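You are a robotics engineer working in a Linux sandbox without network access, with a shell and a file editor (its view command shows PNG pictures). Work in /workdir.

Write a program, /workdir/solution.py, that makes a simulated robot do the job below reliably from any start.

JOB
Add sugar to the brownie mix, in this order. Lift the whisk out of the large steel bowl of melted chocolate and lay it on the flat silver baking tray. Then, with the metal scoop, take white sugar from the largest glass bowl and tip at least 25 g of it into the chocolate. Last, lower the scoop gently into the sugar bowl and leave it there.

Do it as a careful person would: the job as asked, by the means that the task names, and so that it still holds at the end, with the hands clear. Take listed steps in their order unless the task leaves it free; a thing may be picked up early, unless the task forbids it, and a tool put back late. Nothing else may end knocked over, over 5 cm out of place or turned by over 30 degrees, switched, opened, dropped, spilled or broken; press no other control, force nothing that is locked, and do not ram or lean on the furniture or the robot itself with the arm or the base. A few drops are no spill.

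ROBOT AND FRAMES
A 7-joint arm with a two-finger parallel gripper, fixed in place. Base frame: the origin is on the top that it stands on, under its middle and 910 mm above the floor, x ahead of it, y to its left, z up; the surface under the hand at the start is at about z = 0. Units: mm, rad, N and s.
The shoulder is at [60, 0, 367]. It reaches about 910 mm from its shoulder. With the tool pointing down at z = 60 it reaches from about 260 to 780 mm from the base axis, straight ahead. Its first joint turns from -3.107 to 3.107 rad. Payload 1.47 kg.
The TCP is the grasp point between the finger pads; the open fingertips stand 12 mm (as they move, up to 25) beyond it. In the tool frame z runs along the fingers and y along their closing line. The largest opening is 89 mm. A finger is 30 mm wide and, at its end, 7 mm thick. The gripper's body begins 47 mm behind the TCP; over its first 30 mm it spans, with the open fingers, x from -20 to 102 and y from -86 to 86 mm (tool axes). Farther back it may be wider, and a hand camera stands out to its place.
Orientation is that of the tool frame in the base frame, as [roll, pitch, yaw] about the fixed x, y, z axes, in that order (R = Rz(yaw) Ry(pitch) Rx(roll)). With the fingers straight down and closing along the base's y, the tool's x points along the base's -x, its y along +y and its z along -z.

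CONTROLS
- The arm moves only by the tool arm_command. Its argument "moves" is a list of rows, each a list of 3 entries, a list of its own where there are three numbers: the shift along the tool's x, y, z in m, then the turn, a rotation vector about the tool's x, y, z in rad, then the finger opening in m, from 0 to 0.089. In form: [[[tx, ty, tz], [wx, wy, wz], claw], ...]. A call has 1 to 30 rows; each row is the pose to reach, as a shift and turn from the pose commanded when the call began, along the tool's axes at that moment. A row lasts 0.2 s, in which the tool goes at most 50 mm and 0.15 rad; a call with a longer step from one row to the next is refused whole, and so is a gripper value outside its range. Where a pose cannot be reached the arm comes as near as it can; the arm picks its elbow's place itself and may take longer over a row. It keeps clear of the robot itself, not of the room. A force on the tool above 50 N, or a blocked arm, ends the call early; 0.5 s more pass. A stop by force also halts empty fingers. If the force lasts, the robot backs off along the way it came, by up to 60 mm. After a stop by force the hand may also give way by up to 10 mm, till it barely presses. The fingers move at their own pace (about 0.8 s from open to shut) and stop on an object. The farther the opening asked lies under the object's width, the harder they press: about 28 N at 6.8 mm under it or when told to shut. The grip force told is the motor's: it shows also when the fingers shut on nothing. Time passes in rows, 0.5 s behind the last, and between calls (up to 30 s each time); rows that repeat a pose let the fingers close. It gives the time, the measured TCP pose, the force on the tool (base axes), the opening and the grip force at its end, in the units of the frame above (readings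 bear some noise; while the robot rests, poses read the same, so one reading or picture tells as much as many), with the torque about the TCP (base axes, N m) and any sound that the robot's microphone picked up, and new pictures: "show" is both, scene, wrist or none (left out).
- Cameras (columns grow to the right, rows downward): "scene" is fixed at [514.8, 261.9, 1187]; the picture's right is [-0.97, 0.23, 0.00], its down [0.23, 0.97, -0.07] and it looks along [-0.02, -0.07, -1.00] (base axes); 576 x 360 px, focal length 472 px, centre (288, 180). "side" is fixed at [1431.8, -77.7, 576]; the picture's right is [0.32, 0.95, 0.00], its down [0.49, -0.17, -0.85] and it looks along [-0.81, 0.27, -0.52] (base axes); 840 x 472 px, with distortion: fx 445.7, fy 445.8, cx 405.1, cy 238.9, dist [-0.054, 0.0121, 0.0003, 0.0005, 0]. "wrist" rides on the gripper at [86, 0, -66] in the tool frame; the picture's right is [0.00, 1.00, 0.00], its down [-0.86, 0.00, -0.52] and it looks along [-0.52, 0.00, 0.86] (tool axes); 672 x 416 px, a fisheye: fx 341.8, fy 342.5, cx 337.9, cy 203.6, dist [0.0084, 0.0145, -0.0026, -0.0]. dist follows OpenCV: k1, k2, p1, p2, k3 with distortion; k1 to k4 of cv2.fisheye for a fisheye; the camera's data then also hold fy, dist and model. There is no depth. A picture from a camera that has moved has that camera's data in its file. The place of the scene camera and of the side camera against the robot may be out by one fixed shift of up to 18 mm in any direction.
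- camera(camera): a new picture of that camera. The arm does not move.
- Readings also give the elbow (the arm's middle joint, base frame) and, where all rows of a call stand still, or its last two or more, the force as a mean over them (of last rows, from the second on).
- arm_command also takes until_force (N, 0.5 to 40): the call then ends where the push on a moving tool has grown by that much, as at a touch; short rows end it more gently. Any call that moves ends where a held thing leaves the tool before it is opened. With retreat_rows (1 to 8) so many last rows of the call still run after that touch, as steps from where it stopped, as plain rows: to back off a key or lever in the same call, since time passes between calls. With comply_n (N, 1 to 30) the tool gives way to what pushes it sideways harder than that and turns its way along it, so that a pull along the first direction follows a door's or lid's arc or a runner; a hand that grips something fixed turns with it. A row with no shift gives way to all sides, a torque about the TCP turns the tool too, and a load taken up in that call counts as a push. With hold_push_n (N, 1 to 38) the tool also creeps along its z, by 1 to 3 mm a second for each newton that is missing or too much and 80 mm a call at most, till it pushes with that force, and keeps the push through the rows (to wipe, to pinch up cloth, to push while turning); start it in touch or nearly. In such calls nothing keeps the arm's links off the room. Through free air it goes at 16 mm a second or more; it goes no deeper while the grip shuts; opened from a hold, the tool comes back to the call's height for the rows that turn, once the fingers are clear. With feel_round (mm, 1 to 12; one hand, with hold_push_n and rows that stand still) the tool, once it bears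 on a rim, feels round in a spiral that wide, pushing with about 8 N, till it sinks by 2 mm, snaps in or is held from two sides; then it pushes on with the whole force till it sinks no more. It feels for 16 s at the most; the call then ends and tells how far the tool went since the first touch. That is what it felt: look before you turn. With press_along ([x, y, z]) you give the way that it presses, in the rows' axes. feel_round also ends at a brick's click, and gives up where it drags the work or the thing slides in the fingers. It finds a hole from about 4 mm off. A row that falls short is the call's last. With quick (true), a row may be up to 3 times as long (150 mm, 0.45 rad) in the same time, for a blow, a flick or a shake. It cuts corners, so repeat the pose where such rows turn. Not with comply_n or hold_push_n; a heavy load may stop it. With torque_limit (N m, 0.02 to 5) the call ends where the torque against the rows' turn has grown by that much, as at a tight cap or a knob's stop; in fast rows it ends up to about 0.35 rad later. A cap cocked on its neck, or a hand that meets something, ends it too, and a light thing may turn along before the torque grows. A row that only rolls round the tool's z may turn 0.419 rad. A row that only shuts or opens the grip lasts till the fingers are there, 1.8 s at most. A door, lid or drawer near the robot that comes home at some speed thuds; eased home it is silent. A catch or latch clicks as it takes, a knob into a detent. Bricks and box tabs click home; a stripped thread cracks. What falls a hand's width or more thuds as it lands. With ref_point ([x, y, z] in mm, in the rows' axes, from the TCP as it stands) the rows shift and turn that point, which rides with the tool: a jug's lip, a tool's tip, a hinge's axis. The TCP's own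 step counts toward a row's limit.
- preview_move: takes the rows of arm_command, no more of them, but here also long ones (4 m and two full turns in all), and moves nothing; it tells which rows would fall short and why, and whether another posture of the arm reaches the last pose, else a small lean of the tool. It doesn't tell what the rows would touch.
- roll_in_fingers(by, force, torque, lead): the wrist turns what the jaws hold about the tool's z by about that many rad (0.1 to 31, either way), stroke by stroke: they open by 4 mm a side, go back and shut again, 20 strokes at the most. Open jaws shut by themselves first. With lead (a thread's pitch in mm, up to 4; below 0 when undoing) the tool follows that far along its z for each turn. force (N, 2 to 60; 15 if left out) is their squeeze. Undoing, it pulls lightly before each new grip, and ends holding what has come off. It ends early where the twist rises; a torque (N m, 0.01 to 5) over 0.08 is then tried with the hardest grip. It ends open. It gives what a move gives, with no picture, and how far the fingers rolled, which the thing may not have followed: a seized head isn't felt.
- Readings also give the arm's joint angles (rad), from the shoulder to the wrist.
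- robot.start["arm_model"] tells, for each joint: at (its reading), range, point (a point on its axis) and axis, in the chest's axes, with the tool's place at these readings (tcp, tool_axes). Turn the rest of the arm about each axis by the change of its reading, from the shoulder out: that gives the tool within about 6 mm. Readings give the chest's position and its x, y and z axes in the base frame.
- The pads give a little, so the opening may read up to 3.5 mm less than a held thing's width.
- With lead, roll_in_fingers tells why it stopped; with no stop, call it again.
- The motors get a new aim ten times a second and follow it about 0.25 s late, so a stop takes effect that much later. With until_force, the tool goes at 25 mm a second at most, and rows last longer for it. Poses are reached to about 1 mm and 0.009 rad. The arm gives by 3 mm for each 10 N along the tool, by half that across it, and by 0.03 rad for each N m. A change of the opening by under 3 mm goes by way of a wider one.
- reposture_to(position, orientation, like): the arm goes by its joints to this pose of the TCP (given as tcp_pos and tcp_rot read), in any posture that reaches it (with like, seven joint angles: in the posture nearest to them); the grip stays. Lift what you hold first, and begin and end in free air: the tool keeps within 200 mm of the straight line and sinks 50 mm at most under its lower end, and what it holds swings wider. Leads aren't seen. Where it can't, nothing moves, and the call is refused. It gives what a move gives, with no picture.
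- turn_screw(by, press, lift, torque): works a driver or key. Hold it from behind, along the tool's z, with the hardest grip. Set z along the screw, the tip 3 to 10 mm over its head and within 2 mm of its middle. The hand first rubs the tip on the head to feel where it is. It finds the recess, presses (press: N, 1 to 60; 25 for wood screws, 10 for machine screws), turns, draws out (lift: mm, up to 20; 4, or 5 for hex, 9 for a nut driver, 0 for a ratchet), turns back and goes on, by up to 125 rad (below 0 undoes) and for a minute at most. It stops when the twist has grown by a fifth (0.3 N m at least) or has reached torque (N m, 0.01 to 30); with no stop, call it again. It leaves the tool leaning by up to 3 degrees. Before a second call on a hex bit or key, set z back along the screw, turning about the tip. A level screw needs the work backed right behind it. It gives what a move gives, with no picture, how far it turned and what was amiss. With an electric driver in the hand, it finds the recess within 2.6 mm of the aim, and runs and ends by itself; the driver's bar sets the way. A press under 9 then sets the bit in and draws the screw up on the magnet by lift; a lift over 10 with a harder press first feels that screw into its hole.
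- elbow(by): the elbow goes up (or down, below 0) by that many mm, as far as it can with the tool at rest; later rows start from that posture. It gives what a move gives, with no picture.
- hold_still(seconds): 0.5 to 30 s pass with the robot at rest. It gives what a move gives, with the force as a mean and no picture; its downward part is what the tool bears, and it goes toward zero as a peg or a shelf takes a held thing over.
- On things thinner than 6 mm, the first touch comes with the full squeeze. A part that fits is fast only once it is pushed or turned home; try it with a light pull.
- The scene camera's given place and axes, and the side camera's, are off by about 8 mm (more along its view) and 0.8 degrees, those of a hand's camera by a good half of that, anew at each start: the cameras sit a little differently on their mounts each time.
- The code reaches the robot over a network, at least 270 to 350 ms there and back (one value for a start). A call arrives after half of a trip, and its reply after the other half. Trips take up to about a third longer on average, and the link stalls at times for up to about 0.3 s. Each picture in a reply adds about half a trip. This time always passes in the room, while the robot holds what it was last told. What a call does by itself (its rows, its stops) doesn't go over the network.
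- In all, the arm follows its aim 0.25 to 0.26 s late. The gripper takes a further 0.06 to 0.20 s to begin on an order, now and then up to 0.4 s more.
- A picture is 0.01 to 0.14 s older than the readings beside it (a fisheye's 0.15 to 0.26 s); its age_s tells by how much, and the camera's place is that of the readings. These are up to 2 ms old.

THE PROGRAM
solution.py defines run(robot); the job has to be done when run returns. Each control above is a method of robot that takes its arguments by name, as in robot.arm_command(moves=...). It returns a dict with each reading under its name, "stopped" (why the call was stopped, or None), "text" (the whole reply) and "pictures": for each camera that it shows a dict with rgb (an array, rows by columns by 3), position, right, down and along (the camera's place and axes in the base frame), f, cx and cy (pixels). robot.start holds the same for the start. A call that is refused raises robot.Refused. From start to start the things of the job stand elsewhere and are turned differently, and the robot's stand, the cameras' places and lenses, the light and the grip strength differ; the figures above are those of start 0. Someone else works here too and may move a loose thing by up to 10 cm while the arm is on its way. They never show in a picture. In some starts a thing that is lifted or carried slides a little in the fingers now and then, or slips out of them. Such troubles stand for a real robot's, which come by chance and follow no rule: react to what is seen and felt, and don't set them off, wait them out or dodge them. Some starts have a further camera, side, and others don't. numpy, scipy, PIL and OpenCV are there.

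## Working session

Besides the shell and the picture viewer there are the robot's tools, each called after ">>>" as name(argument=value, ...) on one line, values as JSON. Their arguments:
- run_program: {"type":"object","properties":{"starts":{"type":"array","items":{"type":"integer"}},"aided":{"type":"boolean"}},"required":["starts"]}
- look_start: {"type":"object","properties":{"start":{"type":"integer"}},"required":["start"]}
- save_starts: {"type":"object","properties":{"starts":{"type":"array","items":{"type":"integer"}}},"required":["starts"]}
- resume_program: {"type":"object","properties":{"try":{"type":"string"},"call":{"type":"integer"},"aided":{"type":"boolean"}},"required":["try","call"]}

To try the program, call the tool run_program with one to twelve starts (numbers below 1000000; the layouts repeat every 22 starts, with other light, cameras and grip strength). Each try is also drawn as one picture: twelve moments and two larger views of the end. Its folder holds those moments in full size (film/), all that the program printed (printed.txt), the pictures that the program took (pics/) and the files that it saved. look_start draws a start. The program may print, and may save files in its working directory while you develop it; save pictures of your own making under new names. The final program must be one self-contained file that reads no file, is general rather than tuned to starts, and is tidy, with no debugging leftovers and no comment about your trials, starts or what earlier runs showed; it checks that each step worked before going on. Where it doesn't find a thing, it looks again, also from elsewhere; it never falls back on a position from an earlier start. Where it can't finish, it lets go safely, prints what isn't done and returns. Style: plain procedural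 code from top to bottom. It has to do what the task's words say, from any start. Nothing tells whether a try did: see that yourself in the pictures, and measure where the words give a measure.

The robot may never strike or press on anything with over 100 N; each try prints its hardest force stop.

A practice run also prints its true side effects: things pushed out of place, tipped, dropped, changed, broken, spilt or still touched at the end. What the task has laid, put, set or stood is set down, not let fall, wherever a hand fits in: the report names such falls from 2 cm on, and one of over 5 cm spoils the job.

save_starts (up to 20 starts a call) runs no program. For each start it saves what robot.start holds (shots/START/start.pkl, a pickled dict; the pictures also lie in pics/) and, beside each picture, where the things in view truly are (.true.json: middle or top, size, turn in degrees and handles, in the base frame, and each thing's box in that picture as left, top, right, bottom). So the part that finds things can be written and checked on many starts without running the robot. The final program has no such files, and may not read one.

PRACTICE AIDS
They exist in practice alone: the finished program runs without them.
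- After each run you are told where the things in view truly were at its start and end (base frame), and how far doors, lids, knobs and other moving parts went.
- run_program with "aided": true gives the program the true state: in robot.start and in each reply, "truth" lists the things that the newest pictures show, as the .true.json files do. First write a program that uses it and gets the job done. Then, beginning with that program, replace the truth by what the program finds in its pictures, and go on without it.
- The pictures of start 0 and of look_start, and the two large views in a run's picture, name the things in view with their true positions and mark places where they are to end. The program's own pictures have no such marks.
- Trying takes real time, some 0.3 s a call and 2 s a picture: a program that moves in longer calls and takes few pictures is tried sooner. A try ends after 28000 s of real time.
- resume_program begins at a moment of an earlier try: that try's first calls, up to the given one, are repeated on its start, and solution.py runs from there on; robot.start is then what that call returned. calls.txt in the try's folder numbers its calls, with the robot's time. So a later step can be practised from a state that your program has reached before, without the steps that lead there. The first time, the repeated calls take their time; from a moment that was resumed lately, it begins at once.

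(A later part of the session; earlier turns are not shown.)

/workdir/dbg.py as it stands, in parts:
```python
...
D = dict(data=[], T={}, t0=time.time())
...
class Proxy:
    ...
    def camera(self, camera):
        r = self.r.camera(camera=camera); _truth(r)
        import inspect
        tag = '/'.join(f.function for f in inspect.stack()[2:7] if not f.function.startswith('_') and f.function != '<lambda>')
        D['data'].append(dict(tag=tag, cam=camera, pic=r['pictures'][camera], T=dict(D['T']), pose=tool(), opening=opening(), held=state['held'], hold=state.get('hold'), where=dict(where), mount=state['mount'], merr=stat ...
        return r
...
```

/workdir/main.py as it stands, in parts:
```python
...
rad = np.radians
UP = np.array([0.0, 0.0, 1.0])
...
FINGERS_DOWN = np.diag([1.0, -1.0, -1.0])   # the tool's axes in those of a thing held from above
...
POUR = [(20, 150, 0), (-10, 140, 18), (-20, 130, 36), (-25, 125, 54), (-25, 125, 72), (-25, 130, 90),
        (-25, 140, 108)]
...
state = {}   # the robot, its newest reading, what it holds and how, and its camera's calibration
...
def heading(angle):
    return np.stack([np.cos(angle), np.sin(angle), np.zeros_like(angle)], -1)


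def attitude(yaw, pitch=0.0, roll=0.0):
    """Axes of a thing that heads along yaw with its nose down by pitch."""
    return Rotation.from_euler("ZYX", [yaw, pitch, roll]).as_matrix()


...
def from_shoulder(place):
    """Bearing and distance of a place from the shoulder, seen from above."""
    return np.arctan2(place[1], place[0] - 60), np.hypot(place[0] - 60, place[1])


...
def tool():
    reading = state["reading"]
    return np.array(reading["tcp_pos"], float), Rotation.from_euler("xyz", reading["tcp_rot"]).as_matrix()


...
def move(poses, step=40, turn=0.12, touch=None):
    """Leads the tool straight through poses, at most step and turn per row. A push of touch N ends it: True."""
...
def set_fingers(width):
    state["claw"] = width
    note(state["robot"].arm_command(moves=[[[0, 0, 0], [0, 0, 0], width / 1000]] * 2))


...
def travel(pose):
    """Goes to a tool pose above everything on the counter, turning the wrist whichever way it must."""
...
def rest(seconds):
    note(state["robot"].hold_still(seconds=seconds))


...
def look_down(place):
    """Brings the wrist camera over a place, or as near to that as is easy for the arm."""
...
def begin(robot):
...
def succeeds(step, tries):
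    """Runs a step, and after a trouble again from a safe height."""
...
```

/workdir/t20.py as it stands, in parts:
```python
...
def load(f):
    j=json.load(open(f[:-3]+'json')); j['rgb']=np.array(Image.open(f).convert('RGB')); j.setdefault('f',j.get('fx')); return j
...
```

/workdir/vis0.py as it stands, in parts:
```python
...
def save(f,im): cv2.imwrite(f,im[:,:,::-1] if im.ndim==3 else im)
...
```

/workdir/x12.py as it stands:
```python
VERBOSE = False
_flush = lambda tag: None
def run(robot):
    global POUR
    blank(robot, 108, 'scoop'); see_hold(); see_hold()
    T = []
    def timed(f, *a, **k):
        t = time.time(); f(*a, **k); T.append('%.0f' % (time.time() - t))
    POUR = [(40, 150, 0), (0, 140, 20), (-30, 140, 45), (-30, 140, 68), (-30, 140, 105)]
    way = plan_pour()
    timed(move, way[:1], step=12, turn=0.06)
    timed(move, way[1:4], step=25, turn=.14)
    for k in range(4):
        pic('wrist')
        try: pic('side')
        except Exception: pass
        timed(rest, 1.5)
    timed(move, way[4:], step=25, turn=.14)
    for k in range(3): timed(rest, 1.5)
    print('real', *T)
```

View /workdir/runs/057_start129/film.png

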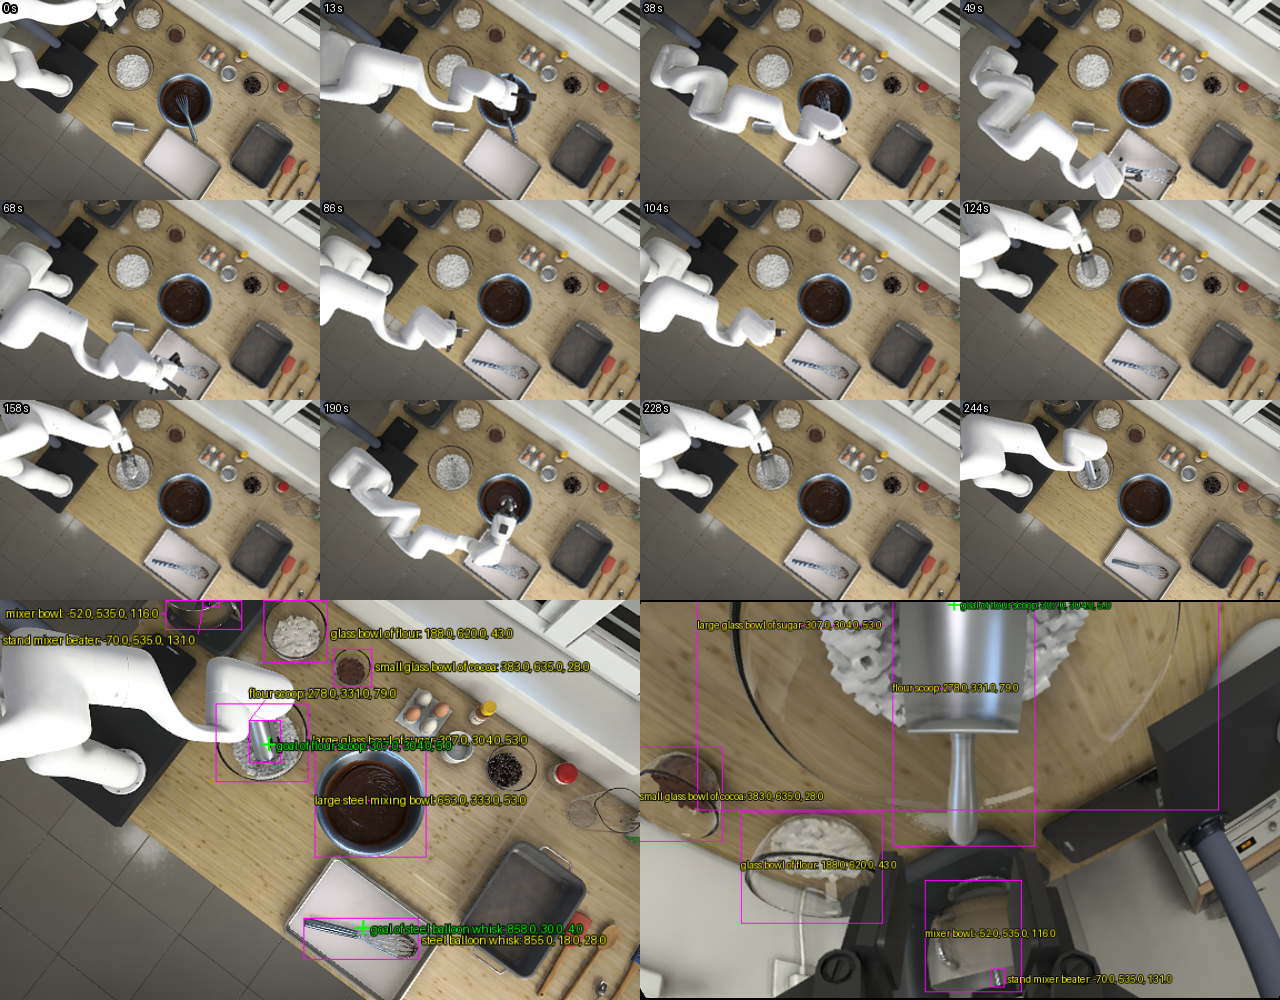

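```bash
cd /workdir; ls runs/057_start129/pics/*.png | xargs -n1 basename | tr '\n' ' '; ls runs/057_start129/film; sed -n 45,100p runs/057_start129/calls.txt | tr '\n' ';'
```

```text
000_scene.png 000_side.png 000_wrist.png 003_wrist.png 005_wrist.png 008_wrist.png 010_wrist.png 014_wrist.png 016_wrist.png 019_wrist.png 028_wrist.png 040_wrist.png 042_wrist.png 045_wrist.png 047_wrist.png 052_wrist.png 055_wrist.png 057_wrist.png 063_wrist.png 068_wrist.png 070_wrist.png 073_wrist.png 075_wrist.png 076_wrist.png 085_wrist.png 087_wrist.png 090_wrist.png 092_wrist.png 093_wrist.png 102_wrist.png 104_wrist.png 108_wrist.png 111_wrist.png 112_wrist.png 119_wrist.png 00_0s.png
01_13s.png
02_38s.png
03_49s.png
04_68s.png
05_86s.png
06_104s.png
07_124s.png
08_158s.png
09_190s.png
10_228s.png
11_244s.png
45 98.6 s arm_command;46 100.3 s arm_command;47 104.2 s arm_command;48 104.6 s camera;49 106.7 s arm_command;50 109.0 s reposture_to;51 110.5 s arm_command;52 110.9 s camera;53 112.7 s arm_command;54 113.1 s camera;55 124.4 s hold_still;56 124.7 s camera;57 126.5 s arm_command;58 126.8 s camera;59 127.6 s camera;60 132.3 s arm_command;61 139.2 s arm_command;62 143.3 s arm_command;63 147.1 s arm_command;64 157.9 s hold_still;65 158.3 s camera;66 163.4 s arm_command;67 163.8 s camera;68 180.1 s hold_still;69 180.5 s camera;70 182.2 s arm_command;71 182.6 s camera;72 183.4 s camera;73 187.7 s arm_command;74 189.5 s arm_command;75 194.5 s hold_still;76 200.9 s arm_command;77 216.8 s hold_still;78 217.2 s camera;79 222.1 s arm_command;80 222.5 s camera;81 224.6 s arm_command;82 226.3 s reposture_to;83 228.1 s arm_command;84 228.5 s camera;85 230.2 s arm_command;86 230.6 s camera;87 231.4 s camera;88 234.6 s arm_command;89 238.8 s arm_command;90 240.5 s arm_command;91 242.1 s arm_command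;92 243.6 s arm_command;93 243.9 s camera;
```

```bash
cd /workdir; python - <<'EOF'
from PIL import Image
import numpy as np
d='runs/057_start129/'
ims=[np.array(Image.open(d+'pics/%03d_wrist.png'%n).convert('RGB')) for n in (85,87,93,102,104,112)]
Image.fromarray(np.vstack([np.hstack(ims[i:i+2]) for i in (0,2,4)])).save('o23.png')
a=[Image.open(d+'film/'+f).convert('RGB') for f in ('00_0s.png','09_190s.png','10_228s.png','11_244s.png')]
print(a[0].size)
w,h=a[0].size
a=[np.array(x.crop((int(w*.25),0,int(w*.85),h)).resize((int(w*.6*2),h*2),Image.LANCZOS)) for x in a]
Image.fromarray(np.vstack([np.hstack(a[:2]),np.hstack(a[2:])])).save('o24.png')
EOF
```

```text
(640, 400)
```

View /workdir/o23.png

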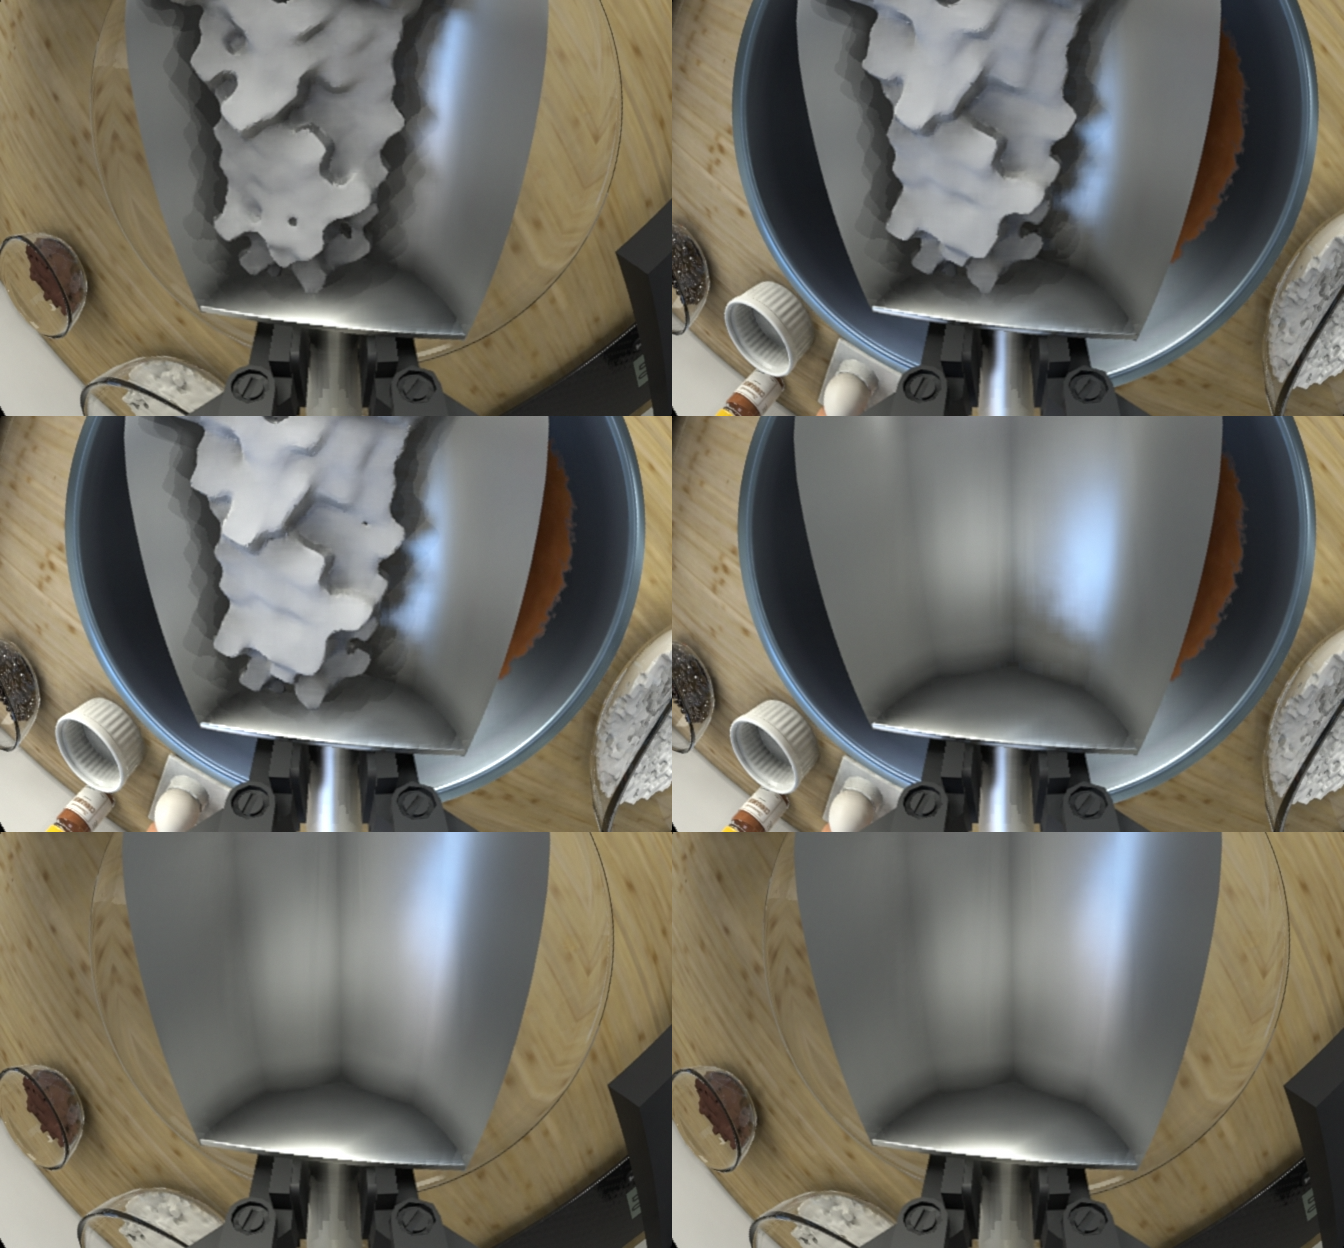

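View /workdir/o24.png

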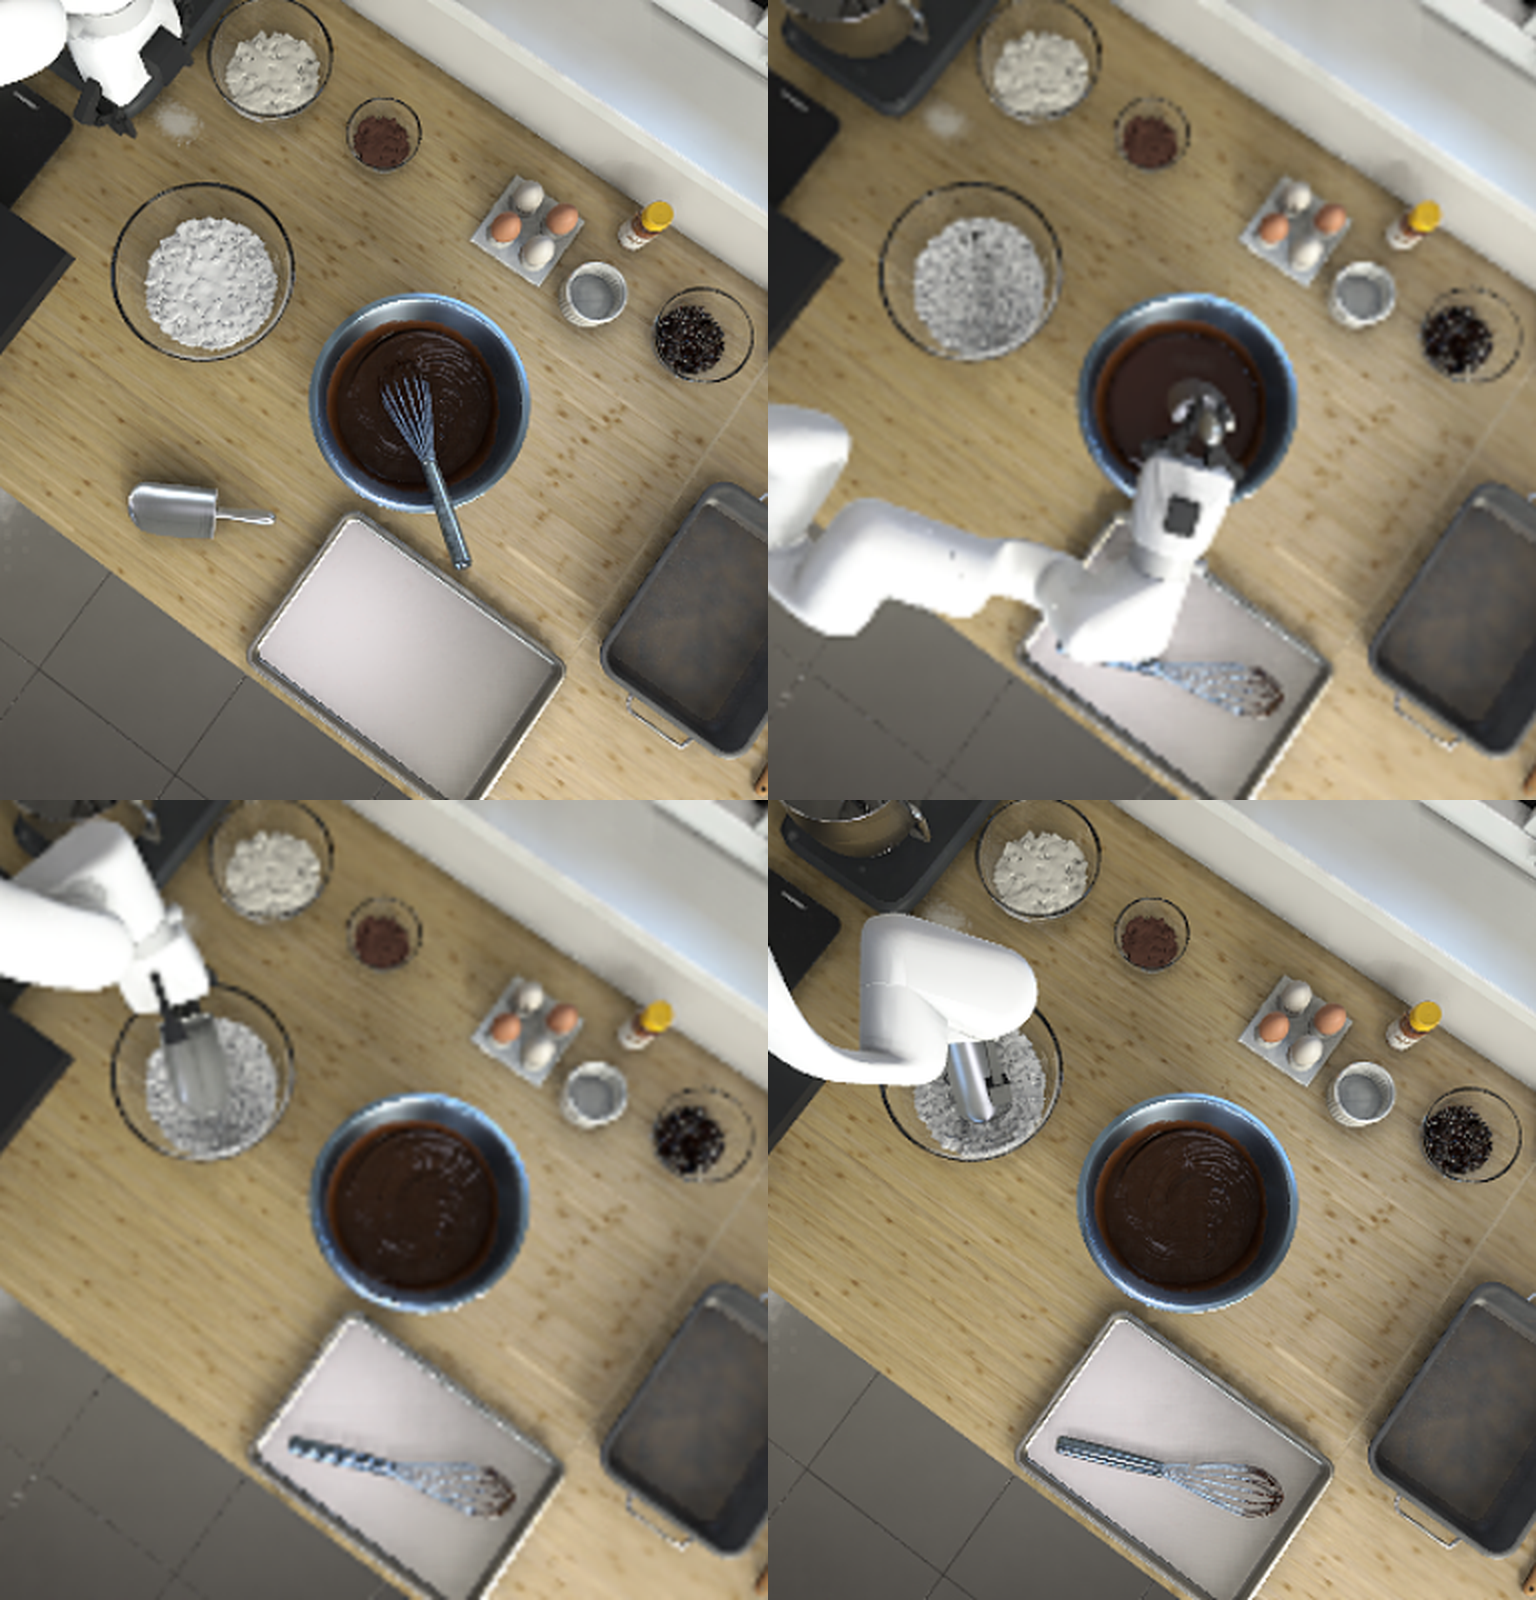

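```bash
cd /workdir; for d in runs/03[3-9]_* runs/04[0-8]_*; do echo "$d: $(tail -3 $d/printed.txt | tr '\n' '|' | cut -c1-230)"; done; sed -n 20,60p x12.py; cat x13.py
```

```text
runs/033_start109: [ 0.8  -0.22  0.03  2.38 -0.21  1.    1.39] [348.8 263.2 292.8] |[ 1.19 -0.29  0.06  2.59 -0.31  0.87  2.07] [213.7 314.2 250.1] |[ 1.12 -0.04  0.09  2.65 -0.47  0.59  2.24] [215.5 314.8 160.3] |
runs/034_start4: A 155.4|load 54.026503567787984|B 320.7 42|
runs/035_start4: VARIANT back real 18 6 5|
runs/036_start4: VARIANT z=140 real 3 147 70 100 6 11|
runs/037_start4: VARIANT wait=7 real 4 130 110 39 12 6|
runs/038_start4: VARIANT z=185 real 4 144 189 95 5 11|
runs/039_start4: VARIANT z=85,u=-20 real 3 167 118 199 8 13|
runs/040_start4: VARIANT z=75,u=-20,step=10,turn=.05 real 4 446 37 289 14 6|
runs/041_start108: 
runs/042_start110: 
runs/043_start108: 
runs/044_start108: /workdir/runs/044_start108|off 15.082308088658973 tips [array([ 18., -36., 150.]), array([  0.,   0., 140.]), array([-13.,  27., 140.]), array([-13.,  27., 140.]), array([-13.,  27., 140.])] [-63.   0.   0.]|VARIANT back=0,wait=5 
runs/045_start108: /workdir/runs/045_start108|off 15.021925538489077 tips [array([ 18., -36., 150.]), array([  0.,   0., 140.]), array([-13.,  27., 140.]), array([-13.,  27., 140.]), array([-13.,  27., 140.])] [-63.   0.   0.]|VARIANT back=1 real 4 
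runs/046_start108: 
runs/047_start0: VARIANT high slow tip [-12.  27. 140.] real 9 95 389 294 163 10 4 4 25 14|
runs/047_start1: Trouble: the scoop is no longer where it was|VARIANT low slow sweep tip [-31.  51.  75.] real 8 61 85 256 308 65 4 4 4 142 8|
runs/047_start10: VARIANT low fast tip [-1. 30. 75.] real 9 154 93 5 5 5 323 13|
runs/047_start11: VARIANT low slow side tip [-58.  10.  75.] real 8 81 257 354 120 11 4 4 51 12|
runs/047_start2: VARIANT low fast tip [-16.  25.  75.] real 8 186 119 3 4 4 268 9|
runs/047_start3:     assert succeeds(fill, 3)|           ~~~~~~~~^^^^^^^^^|AssertionError|
runs/047_start4: VARIANT high slow tip [-14.  27. 140.] real 9 115 323 400 104 9 4 4 8 10|
runs/047_start5: Trouble: the scoop is not in the fingers|Trouble: the arm fell short (stopped in row 1: the held thing left the tool; the commanded pose is now the measured one)|VARIANT low slow sweep tip [-26.  54.  75.] real 10 5 202 191 324 14
runs/047_start6: VARIANT low fast tip [-16.  26.  75.] real 9 227 71 4 4 4 8 9|
runs/047_start7: VARIANT low slow side tip [-58.   3.  75.] real 77 10 83 304 300 10 5 5 178 14|
runs/047_start8: VARIANT high slow tip [-12.  27. 140.] real 8 68 347 345 98 11 5 5 35 15|
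runs/047_start9: Trouble: the scoop is no longer where it was|VARIANT low slow sweep tip [-25.  55.  75.] real 79 9 109 278 259 29 4 4 4 59 9|
runs/048_start108: real 3 125 142 4 5 5 199 134 3 3|
    print('real', *T)
_sf=set_fingers
def set_fingers(w):
    _sf(w); print('fingers',w,'op',opening(),'F',state['reading']['wrist_force'],'z %.0f'%tool()[0][2])
    if w<30: pic('wrist')
_mv=move
def move(poses,**k):
    r=_mv(poses,**k)
    if len(poses)==3: print('dragged F',state['reading']['wrist_force'],opening()); pic('wrist')
    return r
def run(robot):
    import os
    s = int(os.getcwd().split('start')[-1])
    if robot.start.get('clock', 0) > 1:
        blank(robot, s); state["finger pictures"] = []
        take_scoop()
    else:
        begin(Proxy(robot)); locate('sugar bowl'); locate('scoop')
        place, axes = where['scoop']; true = where['sugar bowl']; side = 1 if s % 2 else -1
        where['sugar bowl'] = (np.r_[(place + side * 150 * axes[:, 1])[:2], 0], np.eye(3))
        shift_scoop(); goal = where['scoop']; where['sugar bowl'] = true
        locate('scoop'); print('shift', goal[0] - place, 'miss', where['scoop'][0] - goal[0], np.degrees(angles(where['scoop'][1]) - angles(goal[1])))
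    _flush('end')
```

```bash
cd /workdir; cat > x17.py <<'EOF'
VERBOSE = False
def offset(robot):
    state['held'] = None
    look_down(np.array([380., 600, 0]))
    r = robot.camera(camera='wrist')
    c = [t for t in r['truth'] if 'cocoa' in t['name']][0]
    place = np.array(c['centre'], float); radius = c['size'][0] / 2
    bearing = from_shoulder(place)[0]
    axes = attitude(bearing + np.pi / 2) @ FINGERS_DOWN
    grip = np.r_[place[:2], 52] - (radius - 6) * heading(bearing)
    travel((grip + 100 * UP, axes)); set_fingers(36)
    move([(grip, axes)], step=10); set_fingers(0)
    move([(grip + 250 * UP, axes)], step=20)
    for b in (30, 0, -30, -55):
        move([(np.array([60., 0, 300]) + 560 * heading(rad(b)), attitude(rad(b) + np.pi / 2) @ FINGERS_DOWN)], step=30)
    p, a = tool()
    move([(p, a @ attitude(0, rad(d))) for d in (40,)], step=80, turn=.3)
    set_fingers(60); rest(3)
def run(robot):
    begin(robot)
    offset(robot)
EOF
cat main.py dbg.py res.py x17.py > solution.py; python - <<'EOF'
import json,glob
for f in glob.glob('/workdir/shots/14/pics/*wrist*.true.json'):
    for t in json.load(open(f))['things']:
        if 'cocoa' in t['name']: print(t)
EOF
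```

```text
(no output)
```

>>> run_program(starts=[2,9,14], aided=true)

```text
start 2: the program ran to its end; ended at 43 s after 15 calls; force stops 0; side effects: cocoa bowl broken; spilled 57 ml or g; whisk doesn't lie flat; something was spilt; picture: runs/058_start2/film.png
truly, at the start (base frame, mm): steel balloon whisk middle [643.0, 279.0, 90.0], turned 140.0 degrees; baking sheet top [797.0, 30.0, 4.0], turned 0.0 degrees; flour scoop middle [432.0, -20.0, 21.0], turned 5.0 degrees; large glass bowl of sugar middle [297.0, 230.0, 53.0], turned 0.0 degrees; large steel mixing bowl middle [592.0, 333.0, 53.0], turned 0.0 degrees; sugar bowl top [297.0, 230.0, 5.0], turned 0.0 degrees
truly, at the end (base frame, mm): steel balloon whisk middle [643.0, 279.0, 90.0], turned 140.0 degrees; baking sheet top [797.0, 30.0, 4.0], turned 0.0 degrees; flour scoop middle [432.0, -20.0, 21.0], turned 5.0 degrees; large glass bowl of sugar middle [297.0, 230.0, 53.0], turned 0.0 degrees; large steel mixing bowl middle [592.0, 333.0, 53.0], turned 0.0 degrees; sugar bowl top [297.0, 230.0, 5.0], turned 0.0 degrees
truly, parts that move: stand mixer speed dial turns from 0 (shut) to 120 (open) degrees: 0 at the start, 0 to 0 on the way, 0 at the end

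start 9: the program ran to its end; ended at 42 s after 15 calls; force stops 0; side effects: cocoa bowl broken; spilled 57 ml or g; whisk doesn't lie flat; something was spilt; picture: runs/058_start9/film.png
truly, at the start (base frame, mm): steel balloon whisk middle [718.0, 229.0, 90.0], turned 140.0 degrees; baking sheet top [871.0, -20.0, 4.0], turned 0.0 degrees; flour scoop middle [415.0, -20.0, 21.0], turned -11.0 degrees; large glass bowl of sugar middle [301.0, 244.0, 53.0], turned 66.0 degrees; large steel mixing bowl middle [667.0, 283.0, 53.0], turned 0.0 degrees; sugar bowl top [301.0, 244.0, 5.0], turned 66.0 degrees; small glass bowl of cocoa middle [396.0, 585.0, 28.0], turned 0.0 degrees; egg middle [610.0, 581.0, 39.0], turned -1.0 degrees
truly, at the end (base frame, mm): steel balloon whisk middle [718.0, 229.0, 90.0], turned 140.0 degrees; baking sheet top [871.0, -20.0, 4.0], turned 0.0 degrees; flour scoop middle [415.0, -20.0, 21.0], turned -11.0 degrees; large glass bowl of sugar middle [301.0, 244.0, 53.0], turned 66.0 degrees; large steel mixing bowl middle [667.0, 283.0, 53.0], turned 0.0 degrees; sugar bowl top [301.0, 244.0, 5.0], turned 66.0 degrees
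truly, parts that move: stand mixer speed dial turns from 0 (shut) to 120 (open) degrees: 0 at the start, 0 to 0 on the way, 0 at the end; stand mixer head turns from 0 (shut) to 50 (open) degrees: -0 at the start, -0 to -0 on the way, -0 at the end

start 14: the program ran to its end; ended at 42 s after 15 calls; force stops 0; side effects: cocoa bowl broken; spilled 57 ml or g; whisk doesn't lie flat; something was spilt; picture: runs/058_start14/film.png
truly, at the start (base frame, mm): steel balloon whisk middle [648.0, 279.0, 90.0], turned 140.0 degrees; baking sheet top [802.0, 30.0, 4.0], turned 0.0 degrees; flour scoop middle [331.0, -36.0, 21.0], turned -52.0 degrees; large glass bowl of sugar middle [272.0, 243.0, 53.0], turned -93.0 degrees; large steel mixing bowl middle [597.0, 333.0, 53.0], turned 0.0 degrees; sugar bowl top [272.0, 243.0, 5.0], turned -93.0 degrees
truly, at the end (base frame, mm): steel balloon whisk middle [648.0, 279.0, 90.0], turned 140.0 degrees; baking sheet top [802.0, 30.0, 4.0], turned 0.0 degrees; flour scoop middle [331.0, -36.0, 21.0], turned -52.0 degrees; large glass bowl of sugar middle [272.0, 243.0, 53.0], turned -93.0 degrees; large steel mixing bowl middle [597.0, 333.0, 53.0], turned 0.0 degrees; sugar bowl top [272.0, 243.0, 5.0], turned -93.0 degrees
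truly, parts that move: stand mixer speed dial turns from 0 (shut) to 120 (open) degrees: 0 at the start, 0 to 0 on the way, 0 at the end
```

```bash
cd /workdir; cat > x18.py <<'EOF'
_flush = lambda tag: T.append('%s %.0f' % (tag[:4], time.time() - D['t0']))
T = []
def run(robot):
    global POUR
    import os
    s = int(os.getcwd().split('start')[-1])
    v = s // 100 % 10
    begin(robot)
    if v == 4: POUR = [(20,150,0), (-10,135,18), (-20,110,36), (-25,90,54), (-25,85,72), (-25,85,90), (-25,95,108)]
    ok = succeeds(move_whisk, 6)
    if v != 2: ok = ok and succeeds(add_sugar, 6) and succeeds(leave_scoop, 6)
    print('variant', v, ok, '%.0f g' % state['grams'], *T)
    offset(robot)
EOF
cat main.py dbg.py res.py x17.py x18.py > solution.py
```

```text
(no output)
```

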